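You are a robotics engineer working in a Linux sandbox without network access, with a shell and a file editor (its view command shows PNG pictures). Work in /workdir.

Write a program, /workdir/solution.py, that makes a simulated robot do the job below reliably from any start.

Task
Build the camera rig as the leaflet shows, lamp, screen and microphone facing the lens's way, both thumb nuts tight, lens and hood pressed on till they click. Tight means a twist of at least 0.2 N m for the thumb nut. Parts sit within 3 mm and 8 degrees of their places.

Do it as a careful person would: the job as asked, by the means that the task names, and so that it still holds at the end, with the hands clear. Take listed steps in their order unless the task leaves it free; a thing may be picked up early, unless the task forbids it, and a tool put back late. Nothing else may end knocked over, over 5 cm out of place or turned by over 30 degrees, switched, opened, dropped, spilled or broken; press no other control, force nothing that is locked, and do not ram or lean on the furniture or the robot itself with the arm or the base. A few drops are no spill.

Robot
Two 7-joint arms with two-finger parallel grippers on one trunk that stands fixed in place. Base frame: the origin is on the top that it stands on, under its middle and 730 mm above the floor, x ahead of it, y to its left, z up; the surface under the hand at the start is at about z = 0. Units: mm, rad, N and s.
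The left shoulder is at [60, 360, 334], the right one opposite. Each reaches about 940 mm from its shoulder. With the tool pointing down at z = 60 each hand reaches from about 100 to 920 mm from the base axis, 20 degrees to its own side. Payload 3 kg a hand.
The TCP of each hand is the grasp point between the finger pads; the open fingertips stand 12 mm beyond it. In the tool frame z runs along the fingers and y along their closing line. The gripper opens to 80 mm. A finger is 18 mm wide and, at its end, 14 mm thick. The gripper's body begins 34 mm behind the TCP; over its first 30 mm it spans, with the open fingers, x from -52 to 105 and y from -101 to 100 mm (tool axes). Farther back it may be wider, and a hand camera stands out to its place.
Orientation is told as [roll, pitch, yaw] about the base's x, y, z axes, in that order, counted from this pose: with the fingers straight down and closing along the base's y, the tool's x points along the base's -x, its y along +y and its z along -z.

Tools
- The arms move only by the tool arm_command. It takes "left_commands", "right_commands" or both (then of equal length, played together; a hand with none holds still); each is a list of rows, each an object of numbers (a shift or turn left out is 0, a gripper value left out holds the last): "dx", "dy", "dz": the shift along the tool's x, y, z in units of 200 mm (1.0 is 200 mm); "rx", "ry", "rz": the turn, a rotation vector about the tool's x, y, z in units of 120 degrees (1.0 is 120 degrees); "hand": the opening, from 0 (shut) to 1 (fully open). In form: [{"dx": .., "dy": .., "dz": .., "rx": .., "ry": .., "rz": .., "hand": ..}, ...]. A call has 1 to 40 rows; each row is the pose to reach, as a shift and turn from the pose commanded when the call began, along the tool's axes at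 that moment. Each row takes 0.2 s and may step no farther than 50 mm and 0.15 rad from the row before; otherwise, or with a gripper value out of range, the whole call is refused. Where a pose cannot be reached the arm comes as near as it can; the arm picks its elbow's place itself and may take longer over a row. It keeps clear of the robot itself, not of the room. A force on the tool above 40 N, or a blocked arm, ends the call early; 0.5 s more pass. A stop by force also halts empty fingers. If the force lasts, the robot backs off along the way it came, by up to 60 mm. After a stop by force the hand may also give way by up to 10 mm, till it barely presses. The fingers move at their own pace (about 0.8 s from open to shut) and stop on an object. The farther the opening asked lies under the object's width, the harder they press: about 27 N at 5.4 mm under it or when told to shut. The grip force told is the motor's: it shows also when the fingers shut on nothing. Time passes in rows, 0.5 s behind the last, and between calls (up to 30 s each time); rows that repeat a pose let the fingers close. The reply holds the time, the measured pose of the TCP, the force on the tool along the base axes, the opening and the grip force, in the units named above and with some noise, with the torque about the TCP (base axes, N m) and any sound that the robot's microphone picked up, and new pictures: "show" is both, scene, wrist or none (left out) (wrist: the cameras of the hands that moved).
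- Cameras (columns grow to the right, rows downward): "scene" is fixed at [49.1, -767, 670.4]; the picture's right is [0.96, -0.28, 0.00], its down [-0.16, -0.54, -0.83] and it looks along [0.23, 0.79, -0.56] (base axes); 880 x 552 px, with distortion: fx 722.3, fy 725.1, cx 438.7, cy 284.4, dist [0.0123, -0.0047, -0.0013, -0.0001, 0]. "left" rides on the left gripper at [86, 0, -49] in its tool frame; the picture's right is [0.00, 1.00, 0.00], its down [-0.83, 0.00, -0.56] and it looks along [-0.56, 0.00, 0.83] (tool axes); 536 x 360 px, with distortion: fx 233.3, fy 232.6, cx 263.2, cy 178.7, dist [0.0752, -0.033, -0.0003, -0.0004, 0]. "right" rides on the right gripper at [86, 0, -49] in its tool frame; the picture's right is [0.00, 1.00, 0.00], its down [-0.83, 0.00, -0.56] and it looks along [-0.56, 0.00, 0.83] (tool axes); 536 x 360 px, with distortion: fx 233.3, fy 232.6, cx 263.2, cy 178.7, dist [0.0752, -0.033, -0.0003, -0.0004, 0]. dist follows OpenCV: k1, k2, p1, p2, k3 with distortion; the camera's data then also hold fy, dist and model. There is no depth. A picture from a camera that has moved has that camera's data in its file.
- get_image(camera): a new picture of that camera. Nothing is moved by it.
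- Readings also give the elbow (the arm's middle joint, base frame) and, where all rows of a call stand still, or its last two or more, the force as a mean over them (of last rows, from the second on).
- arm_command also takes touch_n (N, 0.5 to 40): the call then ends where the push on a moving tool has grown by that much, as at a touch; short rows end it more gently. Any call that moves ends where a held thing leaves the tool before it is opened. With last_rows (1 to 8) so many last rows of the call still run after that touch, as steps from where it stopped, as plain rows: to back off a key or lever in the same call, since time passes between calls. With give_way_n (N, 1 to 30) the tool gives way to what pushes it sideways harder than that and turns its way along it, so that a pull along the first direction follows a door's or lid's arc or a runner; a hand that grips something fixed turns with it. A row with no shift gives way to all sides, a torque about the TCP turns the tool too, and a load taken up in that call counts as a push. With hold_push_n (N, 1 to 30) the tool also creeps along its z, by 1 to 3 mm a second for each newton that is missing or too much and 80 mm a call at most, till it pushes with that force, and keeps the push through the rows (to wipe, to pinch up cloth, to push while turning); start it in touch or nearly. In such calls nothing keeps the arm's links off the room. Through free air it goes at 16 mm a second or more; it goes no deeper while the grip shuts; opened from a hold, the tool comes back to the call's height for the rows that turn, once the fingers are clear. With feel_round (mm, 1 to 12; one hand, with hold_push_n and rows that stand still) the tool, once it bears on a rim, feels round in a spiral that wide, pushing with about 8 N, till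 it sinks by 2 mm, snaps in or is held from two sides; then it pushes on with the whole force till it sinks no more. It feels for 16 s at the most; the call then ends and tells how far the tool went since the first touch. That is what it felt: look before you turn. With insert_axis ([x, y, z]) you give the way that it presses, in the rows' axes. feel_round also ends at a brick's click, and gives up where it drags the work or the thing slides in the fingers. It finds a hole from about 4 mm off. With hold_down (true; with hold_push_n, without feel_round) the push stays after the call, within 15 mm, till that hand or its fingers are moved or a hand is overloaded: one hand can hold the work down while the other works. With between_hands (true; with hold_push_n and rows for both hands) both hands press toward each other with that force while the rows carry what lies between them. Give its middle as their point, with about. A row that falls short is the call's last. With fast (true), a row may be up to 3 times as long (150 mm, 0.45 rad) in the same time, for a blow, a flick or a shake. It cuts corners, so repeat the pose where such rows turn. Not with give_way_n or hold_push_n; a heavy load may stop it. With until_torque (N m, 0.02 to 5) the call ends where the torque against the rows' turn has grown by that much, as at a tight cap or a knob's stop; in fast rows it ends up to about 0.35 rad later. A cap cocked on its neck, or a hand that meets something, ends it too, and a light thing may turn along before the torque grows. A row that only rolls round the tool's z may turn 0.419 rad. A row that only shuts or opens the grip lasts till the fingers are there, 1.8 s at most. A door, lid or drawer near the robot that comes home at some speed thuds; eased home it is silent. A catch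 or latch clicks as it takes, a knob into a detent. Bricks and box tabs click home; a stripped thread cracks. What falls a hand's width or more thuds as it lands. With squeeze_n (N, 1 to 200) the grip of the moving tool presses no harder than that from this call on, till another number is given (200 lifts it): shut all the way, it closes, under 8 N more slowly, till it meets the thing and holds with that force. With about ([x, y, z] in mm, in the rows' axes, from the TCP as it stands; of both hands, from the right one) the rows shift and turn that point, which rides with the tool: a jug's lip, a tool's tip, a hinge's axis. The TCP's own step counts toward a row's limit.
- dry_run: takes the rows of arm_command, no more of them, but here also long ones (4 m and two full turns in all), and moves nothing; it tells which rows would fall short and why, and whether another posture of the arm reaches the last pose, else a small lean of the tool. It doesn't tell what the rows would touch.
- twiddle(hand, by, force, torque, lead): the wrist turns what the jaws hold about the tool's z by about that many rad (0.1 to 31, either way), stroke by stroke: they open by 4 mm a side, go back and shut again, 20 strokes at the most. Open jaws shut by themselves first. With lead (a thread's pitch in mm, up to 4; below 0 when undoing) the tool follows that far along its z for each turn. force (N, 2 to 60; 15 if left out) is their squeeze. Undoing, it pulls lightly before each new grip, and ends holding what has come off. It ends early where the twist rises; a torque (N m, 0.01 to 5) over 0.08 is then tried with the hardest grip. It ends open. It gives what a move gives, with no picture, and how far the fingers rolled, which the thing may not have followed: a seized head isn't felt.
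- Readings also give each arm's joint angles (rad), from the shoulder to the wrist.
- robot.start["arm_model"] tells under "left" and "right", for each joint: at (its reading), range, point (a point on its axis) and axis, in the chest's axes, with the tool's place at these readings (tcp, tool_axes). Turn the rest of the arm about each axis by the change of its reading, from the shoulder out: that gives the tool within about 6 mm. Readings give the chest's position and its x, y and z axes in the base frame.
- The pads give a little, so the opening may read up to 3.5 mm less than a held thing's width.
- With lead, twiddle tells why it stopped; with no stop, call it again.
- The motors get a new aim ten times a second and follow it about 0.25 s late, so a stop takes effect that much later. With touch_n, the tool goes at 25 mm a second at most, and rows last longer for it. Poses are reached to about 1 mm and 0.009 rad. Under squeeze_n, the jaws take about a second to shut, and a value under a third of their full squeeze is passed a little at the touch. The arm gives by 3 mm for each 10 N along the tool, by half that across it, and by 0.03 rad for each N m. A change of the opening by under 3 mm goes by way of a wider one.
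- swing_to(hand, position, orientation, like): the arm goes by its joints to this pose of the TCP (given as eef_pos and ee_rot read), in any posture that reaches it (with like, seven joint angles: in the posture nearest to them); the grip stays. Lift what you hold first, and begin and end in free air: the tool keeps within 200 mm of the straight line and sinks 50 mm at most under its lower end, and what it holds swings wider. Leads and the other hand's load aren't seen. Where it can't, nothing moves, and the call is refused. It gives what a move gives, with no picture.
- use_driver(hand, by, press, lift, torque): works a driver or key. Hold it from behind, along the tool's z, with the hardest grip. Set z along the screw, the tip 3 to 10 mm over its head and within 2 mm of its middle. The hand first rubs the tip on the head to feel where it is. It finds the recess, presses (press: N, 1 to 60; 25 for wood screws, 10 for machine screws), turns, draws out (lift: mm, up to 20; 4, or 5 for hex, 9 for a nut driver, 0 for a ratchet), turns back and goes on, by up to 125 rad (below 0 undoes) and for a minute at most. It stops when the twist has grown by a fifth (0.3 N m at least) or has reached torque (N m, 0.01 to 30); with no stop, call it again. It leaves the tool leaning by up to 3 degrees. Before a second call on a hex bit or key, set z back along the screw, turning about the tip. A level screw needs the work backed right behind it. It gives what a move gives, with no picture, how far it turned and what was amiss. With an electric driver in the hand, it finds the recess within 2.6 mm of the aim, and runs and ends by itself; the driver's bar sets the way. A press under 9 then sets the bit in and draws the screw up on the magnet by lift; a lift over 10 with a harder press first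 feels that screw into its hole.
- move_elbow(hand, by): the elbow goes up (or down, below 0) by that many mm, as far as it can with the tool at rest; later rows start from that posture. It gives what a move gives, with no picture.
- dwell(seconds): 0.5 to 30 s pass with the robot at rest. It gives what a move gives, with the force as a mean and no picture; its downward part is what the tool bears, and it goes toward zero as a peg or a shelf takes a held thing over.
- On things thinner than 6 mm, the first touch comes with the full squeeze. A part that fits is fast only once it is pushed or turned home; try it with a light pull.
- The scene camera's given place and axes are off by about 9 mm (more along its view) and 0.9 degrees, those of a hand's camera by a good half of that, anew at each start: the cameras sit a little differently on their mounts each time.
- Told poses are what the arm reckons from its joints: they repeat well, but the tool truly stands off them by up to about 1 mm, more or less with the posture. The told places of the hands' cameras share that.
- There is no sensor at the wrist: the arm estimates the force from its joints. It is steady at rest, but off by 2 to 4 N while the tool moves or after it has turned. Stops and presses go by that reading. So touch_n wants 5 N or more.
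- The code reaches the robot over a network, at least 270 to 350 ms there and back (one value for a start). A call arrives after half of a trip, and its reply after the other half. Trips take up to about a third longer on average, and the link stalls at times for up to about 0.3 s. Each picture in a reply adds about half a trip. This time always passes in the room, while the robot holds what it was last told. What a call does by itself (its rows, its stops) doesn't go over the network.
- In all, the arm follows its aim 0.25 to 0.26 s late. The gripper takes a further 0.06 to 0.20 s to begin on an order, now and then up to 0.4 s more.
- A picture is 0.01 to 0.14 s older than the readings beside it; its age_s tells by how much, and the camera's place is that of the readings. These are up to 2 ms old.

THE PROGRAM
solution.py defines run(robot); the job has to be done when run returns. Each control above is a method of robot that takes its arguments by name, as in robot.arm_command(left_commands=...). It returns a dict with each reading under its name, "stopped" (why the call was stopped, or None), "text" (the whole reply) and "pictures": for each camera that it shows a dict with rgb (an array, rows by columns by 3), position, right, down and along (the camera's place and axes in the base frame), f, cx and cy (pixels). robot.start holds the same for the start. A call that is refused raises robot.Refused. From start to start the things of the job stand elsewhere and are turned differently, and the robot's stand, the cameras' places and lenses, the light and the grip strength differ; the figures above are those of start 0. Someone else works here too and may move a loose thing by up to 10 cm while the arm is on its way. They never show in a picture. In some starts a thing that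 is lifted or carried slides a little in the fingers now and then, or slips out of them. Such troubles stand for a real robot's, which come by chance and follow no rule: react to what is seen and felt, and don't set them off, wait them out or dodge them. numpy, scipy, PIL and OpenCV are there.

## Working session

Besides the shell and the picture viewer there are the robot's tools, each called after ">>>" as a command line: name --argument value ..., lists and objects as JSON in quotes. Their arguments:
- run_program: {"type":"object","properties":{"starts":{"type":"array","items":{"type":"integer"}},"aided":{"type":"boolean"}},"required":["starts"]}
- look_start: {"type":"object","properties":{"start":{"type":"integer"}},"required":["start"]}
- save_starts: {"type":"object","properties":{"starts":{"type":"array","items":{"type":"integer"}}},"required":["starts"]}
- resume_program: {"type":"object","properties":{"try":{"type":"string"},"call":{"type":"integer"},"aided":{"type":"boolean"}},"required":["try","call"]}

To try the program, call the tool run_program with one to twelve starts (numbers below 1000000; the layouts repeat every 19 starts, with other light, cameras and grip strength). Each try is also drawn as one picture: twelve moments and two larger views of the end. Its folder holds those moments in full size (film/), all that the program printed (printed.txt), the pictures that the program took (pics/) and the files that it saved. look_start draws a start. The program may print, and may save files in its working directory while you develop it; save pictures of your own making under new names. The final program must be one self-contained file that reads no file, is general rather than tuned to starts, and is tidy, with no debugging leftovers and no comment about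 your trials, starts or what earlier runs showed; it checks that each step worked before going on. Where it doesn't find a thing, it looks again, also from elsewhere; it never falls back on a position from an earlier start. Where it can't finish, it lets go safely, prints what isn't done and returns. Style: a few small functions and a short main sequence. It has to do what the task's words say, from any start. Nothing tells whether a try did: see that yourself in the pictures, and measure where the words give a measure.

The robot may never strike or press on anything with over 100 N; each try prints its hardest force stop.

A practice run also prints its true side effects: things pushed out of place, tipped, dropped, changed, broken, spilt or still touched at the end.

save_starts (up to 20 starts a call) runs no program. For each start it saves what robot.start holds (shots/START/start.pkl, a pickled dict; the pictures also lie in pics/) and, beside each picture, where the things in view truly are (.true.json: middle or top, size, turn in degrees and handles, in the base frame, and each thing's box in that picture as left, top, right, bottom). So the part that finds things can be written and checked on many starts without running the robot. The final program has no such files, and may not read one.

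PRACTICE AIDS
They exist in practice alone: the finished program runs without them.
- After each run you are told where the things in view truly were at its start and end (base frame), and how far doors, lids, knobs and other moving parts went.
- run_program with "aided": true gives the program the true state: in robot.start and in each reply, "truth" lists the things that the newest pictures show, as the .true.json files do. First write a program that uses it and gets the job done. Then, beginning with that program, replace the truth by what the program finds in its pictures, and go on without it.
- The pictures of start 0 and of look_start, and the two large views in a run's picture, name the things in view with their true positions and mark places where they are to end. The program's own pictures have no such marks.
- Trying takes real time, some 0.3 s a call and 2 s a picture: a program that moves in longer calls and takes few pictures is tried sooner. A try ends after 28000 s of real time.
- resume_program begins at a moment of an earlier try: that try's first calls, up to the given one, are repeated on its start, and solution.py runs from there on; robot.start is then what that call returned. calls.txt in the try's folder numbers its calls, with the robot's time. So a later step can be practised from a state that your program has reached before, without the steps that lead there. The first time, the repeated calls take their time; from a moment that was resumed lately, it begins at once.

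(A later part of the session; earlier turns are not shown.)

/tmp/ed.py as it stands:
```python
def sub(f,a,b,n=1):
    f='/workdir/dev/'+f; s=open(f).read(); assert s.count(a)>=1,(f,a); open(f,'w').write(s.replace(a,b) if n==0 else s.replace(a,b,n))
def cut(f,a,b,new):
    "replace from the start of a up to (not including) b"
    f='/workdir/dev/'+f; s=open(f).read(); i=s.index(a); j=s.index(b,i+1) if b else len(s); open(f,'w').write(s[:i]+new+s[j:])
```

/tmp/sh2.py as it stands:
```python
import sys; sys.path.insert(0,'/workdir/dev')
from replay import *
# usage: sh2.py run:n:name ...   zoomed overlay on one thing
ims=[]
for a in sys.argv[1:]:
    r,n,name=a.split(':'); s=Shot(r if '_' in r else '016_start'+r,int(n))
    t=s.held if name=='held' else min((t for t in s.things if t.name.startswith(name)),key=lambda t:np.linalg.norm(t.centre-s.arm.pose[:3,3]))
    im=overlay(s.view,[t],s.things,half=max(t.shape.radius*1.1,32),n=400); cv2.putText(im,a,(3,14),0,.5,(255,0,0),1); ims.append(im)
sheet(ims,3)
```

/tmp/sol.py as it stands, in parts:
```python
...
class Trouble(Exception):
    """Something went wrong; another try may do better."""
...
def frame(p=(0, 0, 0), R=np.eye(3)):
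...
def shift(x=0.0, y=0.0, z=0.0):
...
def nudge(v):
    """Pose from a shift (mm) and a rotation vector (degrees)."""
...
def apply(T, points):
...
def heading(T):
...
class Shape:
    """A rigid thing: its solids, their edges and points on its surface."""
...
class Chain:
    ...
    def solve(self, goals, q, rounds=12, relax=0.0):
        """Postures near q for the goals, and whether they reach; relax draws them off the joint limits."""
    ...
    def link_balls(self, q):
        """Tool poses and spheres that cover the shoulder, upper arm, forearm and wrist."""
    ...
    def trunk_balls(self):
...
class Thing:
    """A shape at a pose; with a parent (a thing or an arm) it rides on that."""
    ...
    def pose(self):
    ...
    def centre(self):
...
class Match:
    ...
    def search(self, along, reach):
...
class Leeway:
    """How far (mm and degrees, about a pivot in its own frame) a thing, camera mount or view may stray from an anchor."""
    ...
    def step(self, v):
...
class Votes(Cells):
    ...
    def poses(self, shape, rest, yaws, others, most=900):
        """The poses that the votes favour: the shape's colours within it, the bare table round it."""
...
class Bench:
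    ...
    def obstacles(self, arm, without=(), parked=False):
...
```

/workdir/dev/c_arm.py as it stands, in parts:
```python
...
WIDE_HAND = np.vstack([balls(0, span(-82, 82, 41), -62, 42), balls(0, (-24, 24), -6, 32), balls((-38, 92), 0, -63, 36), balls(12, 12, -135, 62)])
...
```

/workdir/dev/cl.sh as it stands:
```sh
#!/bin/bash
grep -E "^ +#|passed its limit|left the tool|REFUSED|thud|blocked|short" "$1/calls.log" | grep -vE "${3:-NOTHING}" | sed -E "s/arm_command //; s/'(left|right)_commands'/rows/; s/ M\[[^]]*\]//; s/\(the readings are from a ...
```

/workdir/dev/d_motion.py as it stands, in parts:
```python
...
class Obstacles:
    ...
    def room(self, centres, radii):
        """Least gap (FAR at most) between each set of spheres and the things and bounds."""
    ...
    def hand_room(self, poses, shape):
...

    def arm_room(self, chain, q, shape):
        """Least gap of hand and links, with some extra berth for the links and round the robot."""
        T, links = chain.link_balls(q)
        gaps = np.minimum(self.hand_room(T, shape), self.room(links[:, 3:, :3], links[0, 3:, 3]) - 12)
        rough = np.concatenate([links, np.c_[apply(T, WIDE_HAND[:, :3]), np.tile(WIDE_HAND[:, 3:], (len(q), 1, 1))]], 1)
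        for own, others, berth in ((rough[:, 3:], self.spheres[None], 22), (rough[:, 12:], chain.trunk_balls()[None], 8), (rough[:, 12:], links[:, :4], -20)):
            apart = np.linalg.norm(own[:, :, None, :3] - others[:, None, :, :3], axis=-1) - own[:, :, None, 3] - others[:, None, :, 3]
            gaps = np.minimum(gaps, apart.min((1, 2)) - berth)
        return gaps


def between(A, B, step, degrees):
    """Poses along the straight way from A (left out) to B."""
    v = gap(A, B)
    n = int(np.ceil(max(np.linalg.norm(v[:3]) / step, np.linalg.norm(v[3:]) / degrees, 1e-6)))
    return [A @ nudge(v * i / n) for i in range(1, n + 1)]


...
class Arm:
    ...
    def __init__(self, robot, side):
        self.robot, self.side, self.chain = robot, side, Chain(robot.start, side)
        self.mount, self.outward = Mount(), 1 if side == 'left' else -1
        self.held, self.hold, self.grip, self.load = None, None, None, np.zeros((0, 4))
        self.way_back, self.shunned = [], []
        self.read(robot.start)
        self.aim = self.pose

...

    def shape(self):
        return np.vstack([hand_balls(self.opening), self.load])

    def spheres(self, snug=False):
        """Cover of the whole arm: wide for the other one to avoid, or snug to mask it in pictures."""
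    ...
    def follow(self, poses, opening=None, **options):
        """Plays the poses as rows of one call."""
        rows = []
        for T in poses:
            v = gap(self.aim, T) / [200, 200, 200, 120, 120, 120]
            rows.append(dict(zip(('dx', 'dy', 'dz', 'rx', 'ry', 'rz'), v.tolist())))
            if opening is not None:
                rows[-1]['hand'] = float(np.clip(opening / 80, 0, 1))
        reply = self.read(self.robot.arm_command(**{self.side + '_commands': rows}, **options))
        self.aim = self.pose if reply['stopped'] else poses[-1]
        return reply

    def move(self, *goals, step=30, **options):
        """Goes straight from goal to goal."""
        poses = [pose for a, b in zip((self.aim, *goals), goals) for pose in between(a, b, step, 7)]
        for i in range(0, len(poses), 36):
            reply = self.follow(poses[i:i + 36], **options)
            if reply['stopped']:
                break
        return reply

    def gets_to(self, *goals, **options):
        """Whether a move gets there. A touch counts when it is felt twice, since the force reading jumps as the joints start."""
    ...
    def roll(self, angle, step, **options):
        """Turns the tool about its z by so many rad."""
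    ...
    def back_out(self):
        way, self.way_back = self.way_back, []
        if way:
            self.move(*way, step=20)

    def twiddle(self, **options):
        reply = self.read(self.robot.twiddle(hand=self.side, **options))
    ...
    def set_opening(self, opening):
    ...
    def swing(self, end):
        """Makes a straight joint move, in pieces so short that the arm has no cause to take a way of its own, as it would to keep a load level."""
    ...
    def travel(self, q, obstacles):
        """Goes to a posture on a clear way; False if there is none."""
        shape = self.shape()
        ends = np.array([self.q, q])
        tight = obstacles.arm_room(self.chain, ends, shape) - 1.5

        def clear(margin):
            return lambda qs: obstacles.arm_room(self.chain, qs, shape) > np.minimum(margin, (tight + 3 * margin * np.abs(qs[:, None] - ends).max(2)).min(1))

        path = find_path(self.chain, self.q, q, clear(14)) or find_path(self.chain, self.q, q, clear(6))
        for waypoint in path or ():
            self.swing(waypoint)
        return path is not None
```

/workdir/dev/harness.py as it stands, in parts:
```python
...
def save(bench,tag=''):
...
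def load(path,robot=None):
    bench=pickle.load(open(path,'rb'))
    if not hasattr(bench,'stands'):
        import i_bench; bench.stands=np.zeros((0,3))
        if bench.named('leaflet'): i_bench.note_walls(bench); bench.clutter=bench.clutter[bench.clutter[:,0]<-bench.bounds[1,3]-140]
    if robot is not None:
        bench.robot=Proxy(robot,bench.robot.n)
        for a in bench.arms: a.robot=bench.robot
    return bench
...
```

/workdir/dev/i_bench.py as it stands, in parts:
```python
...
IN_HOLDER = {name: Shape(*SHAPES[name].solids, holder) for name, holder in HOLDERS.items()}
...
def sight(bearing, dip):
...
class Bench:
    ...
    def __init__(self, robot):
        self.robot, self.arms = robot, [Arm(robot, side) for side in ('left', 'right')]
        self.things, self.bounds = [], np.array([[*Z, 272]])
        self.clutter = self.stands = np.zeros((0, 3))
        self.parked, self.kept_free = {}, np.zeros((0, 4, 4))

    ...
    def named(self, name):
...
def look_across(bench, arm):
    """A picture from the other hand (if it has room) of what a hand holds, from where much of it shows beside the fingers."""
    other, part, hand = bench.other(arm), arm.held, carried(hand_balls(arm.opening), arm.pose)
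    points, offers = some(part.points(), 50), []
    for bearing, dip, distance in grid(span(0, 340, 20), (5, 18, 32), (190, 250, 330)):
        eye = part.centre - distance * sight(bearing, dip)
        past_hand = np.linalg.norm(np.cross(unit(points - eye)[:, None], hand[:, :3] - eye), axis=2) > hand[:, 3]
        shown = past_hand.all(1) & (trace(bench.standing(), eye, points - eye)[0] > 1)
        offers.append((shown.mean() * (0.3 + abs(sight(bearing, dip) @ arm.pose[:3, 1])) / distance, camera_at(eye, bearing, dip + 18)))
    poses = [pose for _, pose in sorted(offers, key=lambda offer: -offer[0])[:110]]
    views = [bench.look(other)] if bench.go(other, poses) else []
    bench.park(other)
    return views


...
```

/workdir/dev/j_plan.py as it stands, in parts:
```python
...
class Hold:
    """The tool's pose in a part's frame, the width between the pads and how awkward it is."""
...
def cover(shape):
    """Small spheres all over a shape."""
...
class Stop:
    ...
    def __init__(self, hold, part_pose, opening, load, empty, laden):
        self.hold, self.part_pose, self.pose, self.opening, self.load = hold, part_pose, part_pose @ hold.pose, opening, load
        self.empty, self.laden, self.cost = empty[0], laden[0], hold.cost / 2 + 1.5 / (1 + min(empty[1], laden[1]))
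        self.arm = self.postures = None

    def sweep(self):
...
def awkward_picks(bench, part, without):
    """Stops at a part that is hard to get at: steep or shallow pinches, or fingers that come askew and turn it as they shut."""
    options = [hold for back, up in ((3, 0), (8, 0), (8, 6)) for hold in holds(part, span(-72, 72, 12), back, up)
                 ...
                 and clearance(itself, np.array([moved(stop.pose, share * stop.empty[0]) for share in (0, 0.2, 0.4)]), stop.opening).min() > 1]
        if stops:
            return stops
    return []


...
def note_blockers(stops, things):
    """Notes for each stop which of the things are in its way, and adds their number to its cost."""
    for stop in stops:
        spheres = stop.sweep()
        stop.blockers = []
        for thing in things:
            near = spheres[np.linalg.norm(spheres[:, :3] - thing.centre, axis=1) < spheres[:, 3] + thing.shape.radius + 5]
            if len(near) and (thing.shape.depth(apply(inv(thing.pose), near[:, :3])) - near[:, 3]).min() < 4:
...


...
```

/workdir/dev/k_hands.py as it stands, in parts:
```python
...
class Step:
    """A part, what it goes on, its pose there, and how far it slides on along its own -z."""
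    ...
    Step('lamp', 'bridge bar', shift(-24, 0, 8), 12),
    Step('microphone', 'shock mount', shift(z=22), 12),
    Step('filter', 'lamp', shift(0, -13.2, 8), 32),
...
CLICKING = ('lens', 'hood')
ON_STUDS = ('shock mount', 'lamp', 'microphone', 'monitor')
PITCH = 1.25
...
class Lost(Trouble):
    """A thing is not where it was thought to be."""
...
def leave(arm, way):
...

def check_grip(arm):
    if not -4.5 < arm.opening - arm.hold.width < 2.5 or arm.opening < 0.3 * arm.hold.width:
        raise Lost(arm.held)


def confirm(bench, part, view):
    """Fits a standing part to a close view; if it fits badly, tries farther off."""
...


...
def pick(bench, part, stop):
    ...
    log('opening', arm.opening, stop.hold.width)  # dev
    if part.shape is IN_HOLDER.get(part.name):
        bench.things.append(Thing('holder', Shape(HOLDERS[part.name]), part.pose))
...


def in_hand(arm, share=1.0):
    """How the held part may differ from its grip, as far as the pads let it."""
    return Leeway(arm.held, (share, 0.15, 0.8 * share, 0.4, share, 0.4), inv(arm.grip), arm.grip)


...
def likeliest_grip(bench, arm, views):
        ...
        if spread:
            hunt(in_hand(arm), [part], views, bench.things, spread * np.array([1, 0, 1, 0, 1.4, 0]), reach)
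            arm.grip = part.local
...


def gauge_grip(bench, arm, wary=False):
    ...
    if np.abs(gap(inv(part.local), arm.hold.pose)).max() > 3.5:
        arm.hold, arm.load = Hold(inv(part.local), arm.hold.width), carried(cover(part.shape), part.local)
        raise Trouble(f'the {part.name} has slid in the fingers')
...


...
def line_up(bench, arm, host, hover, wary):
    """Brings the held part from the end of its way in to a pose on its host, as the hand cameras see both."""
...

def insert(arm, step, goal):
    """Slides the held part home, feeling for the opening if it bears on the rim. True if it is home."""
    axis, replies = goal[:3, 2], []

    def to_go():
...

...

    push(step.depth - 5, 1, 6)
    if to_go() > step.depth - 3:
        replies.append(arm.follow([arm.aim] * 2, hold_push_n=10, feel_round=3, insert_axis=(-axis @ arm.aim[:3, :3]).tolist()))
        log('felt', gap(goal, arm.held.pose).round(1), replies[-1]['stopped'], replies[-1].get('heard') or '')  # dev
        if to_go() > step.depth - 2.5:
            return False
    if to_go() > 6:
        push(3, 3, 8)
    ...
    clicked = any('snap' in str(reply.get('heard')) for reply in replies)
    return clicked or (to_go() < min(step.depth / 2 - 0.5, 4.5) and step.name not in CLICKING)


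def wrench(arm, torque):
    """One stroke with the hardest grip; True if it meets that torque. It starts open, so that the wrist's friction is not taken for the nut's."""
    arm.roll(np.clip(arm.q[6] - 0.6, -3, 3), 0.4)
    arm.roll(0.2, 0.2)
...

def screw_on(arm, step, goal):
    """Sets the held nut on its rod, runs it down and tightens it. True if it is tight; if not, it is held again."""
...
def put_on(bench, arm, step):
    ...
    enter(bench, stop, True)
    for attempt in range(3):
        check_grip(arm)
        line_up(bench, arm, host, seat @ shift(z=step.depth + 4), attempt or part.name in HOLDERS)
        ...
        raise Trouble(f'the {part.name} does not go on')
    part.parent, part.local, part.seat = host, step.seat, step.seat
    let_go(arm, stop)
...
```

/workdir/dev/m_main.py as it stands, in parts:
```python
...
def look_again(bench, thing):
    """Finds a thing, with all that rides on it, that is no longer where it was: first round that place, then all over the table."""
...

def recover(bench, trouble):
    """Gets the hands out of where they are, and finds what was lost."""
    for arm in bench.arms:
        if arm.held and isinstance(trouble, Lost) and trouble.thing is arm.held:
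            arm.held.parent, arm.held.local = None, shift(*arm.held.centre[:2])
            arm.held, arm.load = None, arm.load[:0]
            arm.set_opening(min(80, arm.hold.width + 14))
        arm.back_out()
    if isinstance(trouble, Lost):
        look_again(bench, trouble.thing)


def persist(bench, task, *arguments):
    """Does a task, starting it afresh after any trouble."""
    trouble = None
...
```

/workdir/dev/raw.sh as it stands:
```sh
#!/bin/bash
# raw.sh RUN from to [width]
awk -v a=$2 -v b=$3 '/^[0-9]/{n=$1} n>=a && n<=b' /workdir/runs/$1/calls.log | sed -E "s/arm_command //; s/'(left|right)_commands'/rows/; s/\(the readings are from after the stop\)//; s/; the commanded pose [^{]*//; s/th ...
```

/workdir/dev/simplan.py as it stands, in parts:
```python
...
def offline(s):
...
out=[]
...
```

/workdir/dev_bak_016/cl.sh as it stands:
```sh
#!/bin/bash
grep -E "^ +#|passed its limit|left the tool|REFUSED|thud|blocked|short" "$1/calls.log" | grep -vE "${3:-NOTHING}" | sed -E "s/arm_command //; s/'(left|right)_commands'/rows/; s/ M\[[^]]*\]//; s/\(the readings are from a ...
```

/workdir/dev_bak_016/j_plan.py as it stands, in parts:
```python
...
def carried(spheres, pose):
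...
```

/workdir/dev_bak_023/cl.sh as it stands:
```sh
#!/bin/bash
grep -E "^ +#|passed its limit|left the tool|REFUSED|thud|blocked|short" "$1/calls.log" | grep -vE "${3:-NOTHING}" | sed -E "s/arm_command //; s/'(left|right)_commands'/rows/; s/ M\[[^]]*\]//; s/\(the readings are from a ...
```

View /workdir/v/a.png

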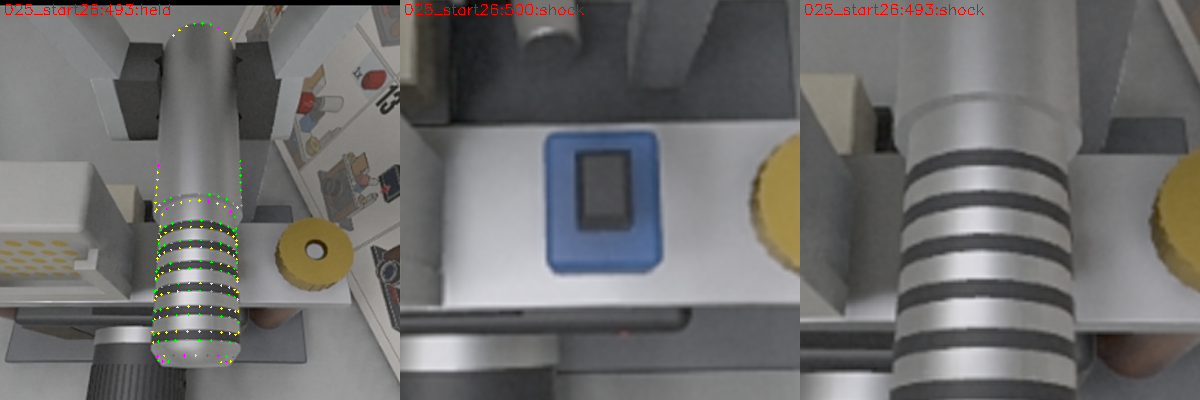

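```bash
cd /workdir/dev; cat > /tmp/e6.py <<'EOF'
import sys; sys.path.insert(0,'/tmp')
from ed import *
sub('k_hands.py','arm.roll(np.clip(arm.q[6] - 0.6, -3, 3), 0.4)','arm.roll(np.clip(-1.4 - arm.q[6], -3, 0), 0.4)')
sub('d_motion.py','''        self.aim = self.pose if reply['stopped'] else poses[-1]
        return reply
''','''        self.short = 'out of reach' in reply['text']
        log('SHORT') if self.short else None  # dev
        self.aim = self.pose if reply['stopped'] or self.short else poses[-1]
        return reply
''')
sub('d_motion.py','''            if reply['stopped']:
                break''','''            if reply['stopped'] or self.short:
                break''')
sub('d_motion.py','self.way_back, self.shunned = [], []','self.way_back, self.shunned, self.short = [], [], False')
sub('d_motion.py','''        if way:
            self.move(*way, step=20)
''','''        if way and not self.gets_to(*way, step=20) and self.short:
            for goal in way:
                self.swing(self.chain.solve(goal[None], self.q[None], 12, 0.1)[0][0])
''')
cut('d_motion.py','    def arm_room(','def between','''    def arm_rooms(self, chain, q, shape):
        """Gaps of the hand and of the links from the things, and of the arm from the rest of the robot, with some extra berth."""
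        T, links = chain.link_balls(q)
        gaps = [self.hand_room(T, shape), self.room(links[:, 3:, :3], links[0, 3:, 3]) - 12]
        rough = np.concatenate([links, np.c_[apply(T, WIDE_HAND[:, :3]), np.tile(WIDE_HAND[:, 3:], (len(q), 1, 1))]], 1)
        for own, others, berth in ((rough[:, 3:], self.spheres[None], 22), (rough[:, 12:], chain.trunk_balls()[None], 8), (rough[:, 12:], links[:, :4], -20)):
            apart = np.linalg.norm(own[:, :, None, :3] - others[:, None, :, :3], axis=-1) - own[:, :, None, 3] - others[:, None, :, 3]
            gaps.append(apart.min((1, 2)) - berth)
        return np.stack(gaps, 1)

    def arm_room(self, chain, q, shape):
        return self.arm_rooms(chain, q, shape).min(1)


''')
cut('d_motion.py','''        shape = self.shape()
        ends =''','        path = find_path','''        shape = self.shape()
        if obstacles.hand_room(self.pose[None], shape)[0] < -1:
            self.move(self.aim @ shift(z=-45), step=5, touch_n=15)
        ends = np.array([self.q, q])
        tight = obstacles.arm_rooms(self.chain, ends, shape) - 1.5

        def clear(margin):
            least = lambda qs: np.minimum(margin, (tight + 3 * margin * np.abs(qs[:, None] - ends).max(2)[..., None]).min(1))
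            return lambda qs: (obstacles.arm_rooms(self.chain, qs, shape) > least(qs)).all(1)

''')
EOF
python3 /tmp/e6.py; cd ..; dev/cl.sh runs/025_start23 150 | grep -n -E "neighbour|look again|=====|!!!!!|close-up shock" | sed -n '8,50p' | cut -c1-110 | paste - - - | cut -c1-250; grep -h -B3 "neighbour" runs/025_start23/calls.log | grep get_image | head -4
```

```text
16:look again shock mount 1.08 [502.27 -98.67 0 ]	20:===== pick shock mount left w24 tilt -0 cost 1.0	21:close-up shock mount [0.83] [-0.3 0.39 0.07]
23:!!!!! the shock mount is not where it was	24:look again shock mount 1.10 [503.14 -97.6 0 ]	28:===== pick shock mount right w24 tilt 12 cost 1.7
29:close-up shock mount [1.12] [0.29 0.31 0.25]	31:!!!!! the shock mount is not where it was	32:look again shock mount 1.11 [503.21 -98.58 0 ]
36:===== pick shock mount left w24 tilt 12 cost 3.2	37:close-up shock mount [1.08] [0.96 -0.98 0.94]	39:!!!!! the shock mount is not where it was
40:look again shock mount 1.09 [503.45 -98.85 0 ]	44:===== pick shock mount left w24 tilt -0 cost 3.1	45:close-up shock mount [0.81] [-0.22 0.15 -0.03]
47:!!!!! the shock mount is not where it was	48:look again shock mount 1.10 [504.05 -98.5 0 ]	52:===== pick shock mount right w24 tilt 12 cost 3.6
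53:close-up shock mount [1.11] [-0.15 0.13 0.15]	55:!!!!! the shock mount is not where it was	56:look again shock mount 1.08 [504.48 -99.94 0 ]
60:===== pick shock mount right w24 tilt 12 cost 1.4	61:close-up shock mount [0.82] [-0.35 0.9 -1.33]	63:!!!!! the shock mount is not where it was
64:look again shock mount 1.08 [504.11 -100.02 0 ]	68:===== pick shock mount right w24 tilt -0 cost 3.5	69:close-up shock mount [1.09] [0.24 0.16 -0.44]
71:!!!!! the shock mount is not where it was	72:look again shock mount 1.09 [504.06 -100.32 0 ]	76:===== tow right [392.32 -33.25] -91.66 [408.16 -69.24] -94.91
79:===== pick shock mount right w24 tilt -0 cost 0.9	80:close-up shock mount [1.09] [0.39 0.64 0.13]	84:close-up shock mount [0.75, 0.65, 0.65] [-0.26 0.89 -0.65]
85:===== pick release plate left w32 tilt 36 cost 1.1	97:===== pick power bank left w32 tilt -12 cost 1.4	111:===== pick camera right w53 tilt 12 cost 0.6
123:===== pick memory card left w2.2 tilt -12 cost 0.7	137:===== pick battery right w30 tilt -0 cost 0.5	150:===== pick side grip right w27.8 tilt -0 cost 0.2
163:===== pick side grip left w27.8 tilt -0 cost 0.4	176:===== pick bridge bar right w36 tilt 12 cost 1.1	189:===== pick thumb nut left w27 tilt -0 cost 0.6
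202:===== pick thumb nut left w27 tilt -0 cost 1.2		
```

```bash
cd /workdir; dev/cl.sh runs/025_start23 120 | sed -n '1,15p;17,19p;22p'; grep -h "opening" runs/025_start23/calls.log | head -10 | tr -s ' ' | tr '\n' ' '; n=$(grep -B2 -m1 "close-up shock" runs/025_start23/calls.log | grep get_image | cut -d' ' -f1); echo $n; dev/raw.sh 025_start23 $((n+1)) $((n+3)); python3 /tmp/sh2.py 025_start23:$n:shock
```

```text
##### shut in [shock mount]
##### set aside shock mount 0
##### askew shock mount
===== pick shock mount right w24 tilt -0 cost 0.9
close-up shock mount [1.06] [-0.47 -0.17 -0.11]
opening 28.90 24
!!!!! the shock mount is not where it was
look again shock mount 1.10 [502.39 -98.87 0 ]
##### shut in [shock mount]
##### set aside shock mount 0
##### askew shock mount
===== pick shock mount left w24 tilt 12 cost 1.0
close-up shock mount [1.07] [-1.18 0.89 1.08]
opening 28.90 24
!!!!! the shock mount is not where it was
##### shut in [shock mount]
##### set aside shock mount 0
##### askew shock mount
opening 28.90 24
 # opening 28.90 24  # opening 28.90 24  # opening 28.90 24  # opening 28.90 24  # opening 28.90 24  # opening 28.50 24  # opening 28.90 24  # opening 29.60 24  # opening 28.90 24  # opening 23.60 24 53
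54 t106 {rows: 12, touch_n: 9} -> [502.8 -98.7 26.9] F[-1.7 0.4 1.5] M[-0.06 -0.11 0.03] o46.0 g0.0 
55 t107 {rows: 1} -> [502.7 -98.7 27.1] F[-1.8 0.4 1.6] M[-0.06 -0.15 0.04] o28.9 g43.0 
 # opening 28.90 24
 # !!!!! the shock mount is not where it was
56 t109 {rows: 1} -> [502.7 -98.7 26.9] F[-2. 0.1 1.6] M[-0.04 -0.13 0.05] o38.0 g0.0 
```

View /workdir/v/a.png

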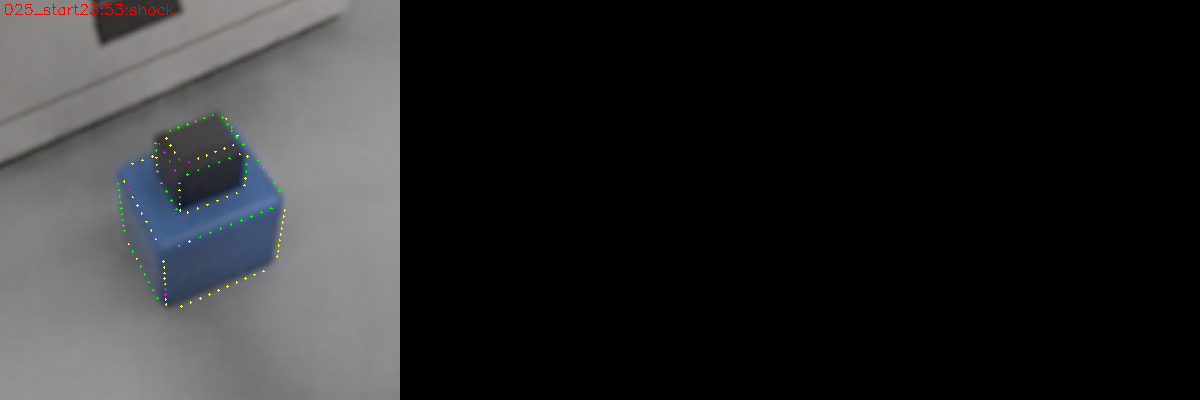

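```bash
cd /workdir; cat > /tmp/stats.py <<'EOF'
import sys,glob,re,collections
D=collections.defaultdict(list)
for f in sorted(glob.glob(f'/workdir/runs/{sys.argv[1]}_start*/calls.log')):
    s=f.split('start')[1].split('/')[0]; name=None; grips=[]
    for l in open(f):
        if not l.startswith(' '): continue
        l=re.sub(r' +',' ',l.strip()[2:])
        if l.startswith('===== pick'): name=re.match(r'===== pick (.*?) (left|right)',l).group(1); hold=re.search(r'w[\d.]+ tilt \S+',l).group(0).replace(' tilt ','t'); grips=[]
        if l.startswith('grip 2'): D[name].append(f'{s}:2v'+re.findall(r'\[.*?\]',l)[1].replace('[ ','['))
        if l.startswith('felt'): D[name].append(f'{s}:{hold} FELT'+' '.join(re.search(r'\[(.*?)\]',l).group(1).split()[:3]))
for k,v in D.items(): print(k,'|',' | '.join(v))
EOF
python3 /tmp/stats.py 025
```

```text
power bank | 23:2v[1.29 0.54 0.15] | 25:2v[-0.35 0.28 0.12] | 31:2v[0.43 -0.22 0.27] | 43:2v[4.12 0. 1.14]
memory card | 23:2v[0.4 -0.2 -0.08] | 25:2v[-0.24 0.24 -0.04] | 25:w2.2t24 FELT2.1 -0.1 1.1 | 26:2v[0.18 0.27 -0.2 ] | 27:2v[0.09 -0.03 -0. ] | 31:2v[-0.39 0.11 -0.41] | 31:w2.2t24 FELT0.6 -0.9 1. | 38:2v[0.01 0.31 -0.22] | 43:2v[0.21 0.38 0.12]
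thumb nut | 23:2v[-0.35 0.52 0.03] | 23:2v[0.15 0.08 0.1 ] | 25:2v[-0.45 0.8 -0.06] | 26:2v[0.03 0.35 0.13] | 26:2v[-0.02 0.24 0.04] | 38:2v[0.43 0.38 -0.07] | 38:2v[0.3 0.32 0.13] | 43:2v[0.72 0.83 -0.24]
lamp | 23:2v[0.57 0.08 0.02] | 25:2v[-0.23 -0.03 0.9 ] | 27:2v[0.22 -1.03 0.46] | 27:w56t-0 FELT1. -2.1 -0.4 | 31:2v[-0.43 -0.18 0.78] | 38:2v[-0.08 0.95 -0.55]
microphone | 23:w19t-0 FELT-1. 2.5 -0.9 | 25:w19t24 FELT-0.3 4.1 -3.5 | 26:w19t12 FELT-4.3 -0.2 -6.9 | 31:w19t-0 FELT0.4 2.7 -1.5 | 38:w19t-0 FELT-3.7 2.3 1.7
filter | 23:2v[0.34 -0.32 -0.19] | 25:2v[0.11 0.3 0.22] | 27:2v[-0.32 -0.05 0.61] | 31:2v[-0.6 0.29 0.19] | 38:2v[-0.55 -0.95 0.7 ] | 43:2v[-0.04 0.07 0.13]
windscreen | 23:2v[0.13 0.34 0.39] | 23:2v[0.46 -0.26 -0.18] | 25:2v[0.05 0.08 0.1 ] | 25:2v[0.03 0.34 -0.18]
camera | 25:2v[-0.31 0.19 0.12] | 31:2v[-0.15 0.31 0.14]
side grip | 25:2v[-0.1 0.08 -0.02] | 25:2v[0.39 -0.16 0.36] | 25:2v[-0.07 0.02 0.13] | 38:2v[0.02 0.57 -0.55] | 38:2v[-0.17 0.1 -0.33]
hood | 26:w53.6t48 FELT1.3 -0.6 -0.8 | 43:2v[0.77 -0.46 -0.04]
shock mount | 26:w24t12 FELT0.4 -0.6 0.2 | 27:w20t12 FELT0.1 0.2 -0.7 | 38:2v[0.31 0.86 0.3 ] | 43:2v[0.37 0.01 1.05]
release plate | 27:2v[1.55 -2.05 -0.53] | 31:2v[0.11 -0.59 0.63] | 38:2v[-0.34 -0.16 1.82] | 47:2v[-0.8 -1.33 2.04]
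bridge bar | 31:2v[-0.25 0.31 1.61] | 31:2v[-0.23 0.28 1.99]
lens | 38:2v[0.68 0.4 -0.05] | 43:2v[0.31 -0.76 -0.49]
monitor | 38:w20t24 FELT0.9 0.5 0.4
```

```bash
cd /workdir; for s in 23 25 27 31 38 43; do echo "== $s"; dev/cl.sh runs/025_start$s 110 | awk '/===== pick micro/{p=1} /===== pick (filter|wind)/{p=0} p' | grep -E "close-up|grip|push|seated|felt" | sed 's/row 2.*//; s/microphone//' | tr '\n' '|'; echo; done; python3 - <<'EOF'
import json,glob,numpy as np
for f in glob.glob('/workdir/shots/[0-3]/pics/*scene.true.json')[:4]:
    d=json.load(open(f)); L=d if isinstance(d,list) else d.get('things',d)
    print([ (t['size'],t.get('centre')) for t in L if 'micro' in t['name']])
EOF
n=$(grep -B2 -m1 "close-up micro" runs/025_start25/calls.log | grep get_image | cut -d' ' -f1); m=$(grep -B2 -m1 "close-up micro" runs/025_start23/calls.log | grep get_image | cut -d' ' -f1); k=$(grep -B2 -m1 "close-up micro" runs/025_start31/calls.log | grep get_image | cut -d' ' -f1); python3 /tmp/sh2.py 025_start25:$n:micro 025_start23:$m:micro 025_start31:$k:micro 025_start25:$(ls runs/025_start25/views | sed -n 18p | cut -c1-4):micro 025_start23:$(ls runs/025_start23/views | sed -n 18p | cut -c1-4):micro 025_start31:$(ls runs/025_start31/views | sed -n 19p | cut -c1-4):micro 2>&1 | tail -1
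```

```text
== 23
close-up  [1.14] [-0.88 1.09 0 ]|grip 1 [0.76, 0.69, 0.68, 0.68] [0.28 -0.09 0.14]|push 7 [0.3 -0.1 11.2 0.2 0 0 ] TOUCH |felt [-1 2.5 -0.9 0 0.5 -0.1] |push -9 [-0.7 2.9 -0.9 0 0.5 0 ] TOUCH |seated  0.92 0.70 0.60 [0 1.3 0 -0.3 0 -0.4]|
== 25
close-up  [1.07] [-1.27 1.05 -0.32]|grip 1 [0.96, 0.92] [0.7 -0.81 1.24]|push 7 [0.4 0.9 9.9 0.1 0.1 0 ] TOUCH |felt [-0.3 4.1 -3.5 -0.4 0.2 -0.5] |push -9 [-0.1 6.3 -4.9 -0.4 0.2 -0.5] |seated  1.00 0.65 0.57 [0 0.6 -0.7 0.2 0 -0.2]|
== 27
close-up  [1.06] [-0.8 0.87 -1.04]|grip 1 [1.24, 1.18] [0.05 -0.47 1.28]|push 7 [1.1 -0.1 6.7 0.1 0 -0.2] |push 3 [0.6 0 3.3 0.1 -0.1 -0.2] |push -9 [0.2 1.5 -1.3 0.4 0 -0.2] TOUCH |seated  1.04 0.77 0.62 [-0.1 1.5 -0.4 0 0 0 ]|
== 31
close-up  [0.89] [-0.56 0.8 0 ]|grip 1 [0.89, 0.88] [0.37 -0.55 -0.04]|push 7 [0 0.4 10.5 0 0.2 0.1] TOUCH |felt [0.4 2.7 -1.5 0.3 0.4 0.2] |push -9 [0.4 2.9 -1.5 0.3 0.4 0.2] TOUCH |seated  0.90 0.72 0.60 [0.3 1.1 -0.2 -0.4 0 0.8]|
== 38
close-up  [0.95] [1.01 0.34 0.18]|grip 1 [0.88, 0.82] [0.48 0.33 -0.86]|push 7 [0.2 0 13.5 -0.1 0 -0.3] TOUCH |felt [-3.7 2.3 1.7 -1.5 1.4 -0.7] |push -9 [-3.9 2.4 1.7 -1.5 1.3 -0.8] TOUCH |seated  0.87 0.65 0.48 [0.1 0 -0.2 0.1 0 -0.3]|
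== 43
close-up  [0.95] [0.15 0.22 -0.01]|grip 1 [0.94, 0.89] [0.24 0.54 -0.65]|push 7 [-0.1 0.7 6.9 -0.2 0 0 ] |push 3 [0.2 0.6 2.6 -0.2 -0.1 0 ] |push -9 [0.3 1.3 -0.5 0.2 0 0.1] TOUCH |seated  0.90 0.73 0.57 [0.1 0.7 -0.3 0.1 0 -0.4]|
[([19.0, 78.0, 35.0], [372.0, -234.0, 18.0])]
[([19.0, 78.0, 35.0], [501.0, -185.0, 18.0])]
[([19.0, 78.0, 35.0], [334.0, -289.0, 18.0])]
[([19.0, 78.0, 35.0], [293.0, -105.0, 18.0])]
ValueError: min() iterable argument is empty
```

View /workdir/v/a.png

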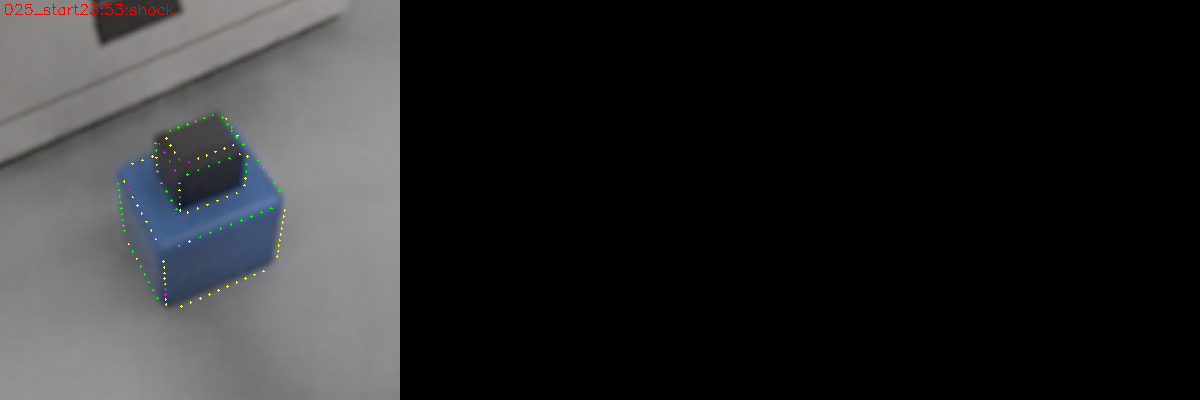

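```bash
cd /workdir/dev; cat > /tmp/e7.py <<'EOF'
import sys; sys.path.insert(0,'/tmp')
from ed import *
sub('k_hands.py',"Step('microphone', 'shock mount', shift(z=22), 12)","Step('microphone', 'shock mount', shift(0, 1.4, 22), 12)")
sub('k_hands.py','''    """How the held part may differ from its grip, as far as the pads let it."""
    return Leeway(arm.held, (share, 0.15, 0.8 * share, 0.4, share, 0.4), inv(arm.grip), arm.grip)''','''    """How the held part may differ from its grip, as far as the pads let it; the microphone can roll between them."""
    rolls = 3 * share * (arm.held.name == 'microphone')
    return Leeway(arm.held, (share, 0.15, 0.8 * share, 0.4 + rolls, share, 0.4 + rolls / 3), inv(arm.grip), arm.grip)''')
sub('k_hands.py',"np.array([1, 0, 1, 0, 1.4, 0])","np.array([1, 0, 1, part.name == 'microphone', 1.4, 0])")
sub('i_bench.py',"(0.3 + abs(sight(bearing, dip) @ arm.pose[:3, 1]))","np.clip(0.3 + abs(sight(bearing, dip) @ arm.pose[:3, 1]), 0, 1)")
sub('k_hands.py','''def insert(arm, step, goal):
    """Slides the held part home, feeling for the opening if it bears on the rim. True if it is home."""''','''def insert(arm, step, goal, may_feel):
    """Slides the held part home; if it bears on the rim, the hand may feel for the opening. True if it is home."""''')
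sub('k_hands.py','''    if to_go() > step.depth - 3:
        replies.append(''','''    if to_go() > step.depth - 3 and may_feel:
        replies.append(''')
sub('k_hands.py','''        if to_go() > step.depth - 2.5:
            return False
''','''    if to_go() > step.depth - 2.7 or np.abs(gap(goal, arm.held.pose)[3:]).max() > 4:
        return False
''')
sub('k_hands.py',"(to_go() < min(step.depth / 2 - 0.5, 4.5) and","(-5.5 < to_go() < min(step.depth / 2 - 0.5, 4.5) and")
cut('k_hands.py','''    for attempt in range(3):
        check_grip(arm)''','''    part.parent, part.local, part.seat''','''    for attempt in range(4):
        check_grip(arm)
        line_up(bench, arm, host, seat @ shift(z=step.depth + 4), attempt or part.name in HARD_TO_SEE)
        save(bench, '_hover')  # dev
        goal, off_centre = host.pose @ seat, np.hypot(*arm.hold.pose[:2, 3]) > 13
        if screw_on(arm, step, goal) if part.name == 'thumb nut' else insert(arm, step, goal, attempt or not off_centre):
            break
        check_grip(arm)
        if not arm.gets_to(frame(arm.way_back[0][:3, 3], arm.aim[:3, :3]), step=3, touch_n=12):
            print(f'The {part.name} holds fast, but was not felt to be home.')
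            break
    else:
        raise Trouble(f'the {part.name} does not go on')
''')
sub('k_hands.py',"ON_STUDS =","HARD_TO_SEE = ('memory card', 'filter', 'microphone')\nON_STUDS =")
# corner pinches and grip checks
sub('j_plan.py','        self.arm = self.postures = None\n','        self.arm, self.postures, self.askew = None, None, False\n')
sub('j_plan.py','''        if stops:
            return stops
    return []''','''        for stop in stops:
            stop.askew = True
        if stops:
            return stops
    return []''')
cut('k_hands.py','def check_grip(arm):','def confirm','''def check_grip(arm):
    if arm.opening < 0.3 * arm.hold.width:
        raise Lost(arm.held)


''')
cut('k_hands.py','''    if part.shape is IN_HOLDER.get''','def in_hand','''    hold = Hold(inv(part.pose) @ pose, arm.opening) if stop.askew and arm.opening > stop.hold.width + 1.5 else stop.hold
    if not -4.5 < arm.opening - hold.width < 2.5 or arm.opening < 0.3 * hold.width:
        arm.set_opening(stop.opening)
        raise Lost(part)
    if part.shape is IN_HOLDER.get(part.name):
        bench.things.append(Thing('holder', Shape(HOLDERS[part.name]), part.pose))
    part.shape = SHAPES[part.name]
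    take_hold(arm, part, hold, nudge(gap(arm.pose, pose) * [1, 0, 1, 0, 1, 0]) @ inv(hold.pose))
    leave(arm, stop.laden)
    check_grip(arm)


def take_hold(arm, part, hold, grip):
    part.parent, part.local = arm, grip
    arm.held, arm.hold, arm.grip, arm.load = part, hold, grip, carried(cover(part.shape), inv(hold.pose))


''')
sub('k_hands.py',"arm.hold, arm.load = Hold(inv(part.local), arm.hold.width), carried(cover(part.shape), part.local)","take_hold(arm, part, Hold(inv(part.local), arm.hold.width), part.local)")
sub('m_main.py','''def recover(bench, trouble):
    """Gets the hands out of where they are, and finds what was lost."""
    for arm in bench.arms:
        if arm.held and isinstance(trouble, Lost) and trouble.thing is arm.held:
            arm.held.parent, arm.held.local = None, shift(*arm.held.centre[:2])
            arm.held, arm.load = None, arm.load[:0]
            arm.set_opening(min(80, arm.hold.width + 14))
        arm.back_out()
    if isinstance(trouble, Lost):
        look_again(bench, trouble.thing)
''','''def recover(bench, trouble):
    """Gets the hands out of where they are, and finds what was lost."""
    if isinstance(trouble, Lost) and trouble.thing not in bench.lost:
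        bench.lost.append(trouble.thing)
    for arm in bench.arms:
        if arm.held and arm.is_empty():
            bench.lost += [arm.held] * (arm.held not in bench.lost)
            arm.held.parent, arm.held.local = None, shift(*arm.held.centre[:2])
            arm.held, arm.load = None, arm.load[:0]
        arm.back_out()
    while bench.lost:
        look_again(bench, bench.lost[0])
        bench.lost.pop(0)
''')
sub('k_hands.py','''    if arm.opening < 0.3 * arm.hold.width:
        raise Lost(arm.held)''','''    if arm.is_empty():
        raise Lost(arm.held)''')
sub('d_motion.py','''    def shape(self):''','''    def is_empty(self):
        """Whether the fingers have shut on nothing, since what they held has slipped out."""
        return self.opening < 0.3 * self.hold.width

    def shape(self):''')
sub('i_bench.py','self.things, self.bounds = [], np.array([[*Z, 272]])','self.things, self.lost, self.bounds = [], [], np.array([[*Z, 272]])')
sub('harness.py',"    if robot is not None:\n        bench.robot=","    if not hasattr(bench,'lost'): bench.lost=[]\n    if robot is not None:\n        bench.robot=")
EOF
python3 /tmp/e7.py; grep -h "^      # opening" ../runs/02[05]_start*/calls.log | awk '{d=$3-$4; if ($4<5) print $3,$4}' | sort | uniq -c; python3 - <<'EOF'
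import sys; sys.path.insert(0,'/workdir/dev')
from simplan import *
b=offline(12); print([(l.pose[:2,3],heading(l.pose)) for l in b.named('leaflet')],b.bounds[1:,3]); b=offline(9); print([(l.pose[:2,3],heading(l.pose)) for l in b.named('leaflet')],b.bounds[1:,3])
EOF
python3 /tmp/why2.py 12:wind
```

```text
      3 1.10 2.20
      5 1.20 2.20
      3 1.30 2.20
      4 1.40 2.20
      1 1.60 2.20
      3 1.90 3
      2 2.00 3
      1 2.20 3
      1 2.30 3
[(array([516.71,  18.44]), np.float64(-1.6559810879794186)), (array([ 518.85, -611.29]), np.float64(0.6315605987533501))] [-740.71 -653.44]
[(array([534.31, -49.92]), np.float64(-0.014154002163404707)), (array([ 518.13, -711.53]), np.float64(0.4021189891352982))] [-742.13 -585.08]
windscreen [ 694.01 -256.8     0.  ]
   best (np.float64(-1.7), 48, -140) fits 0 empty 0 ways 0 
```

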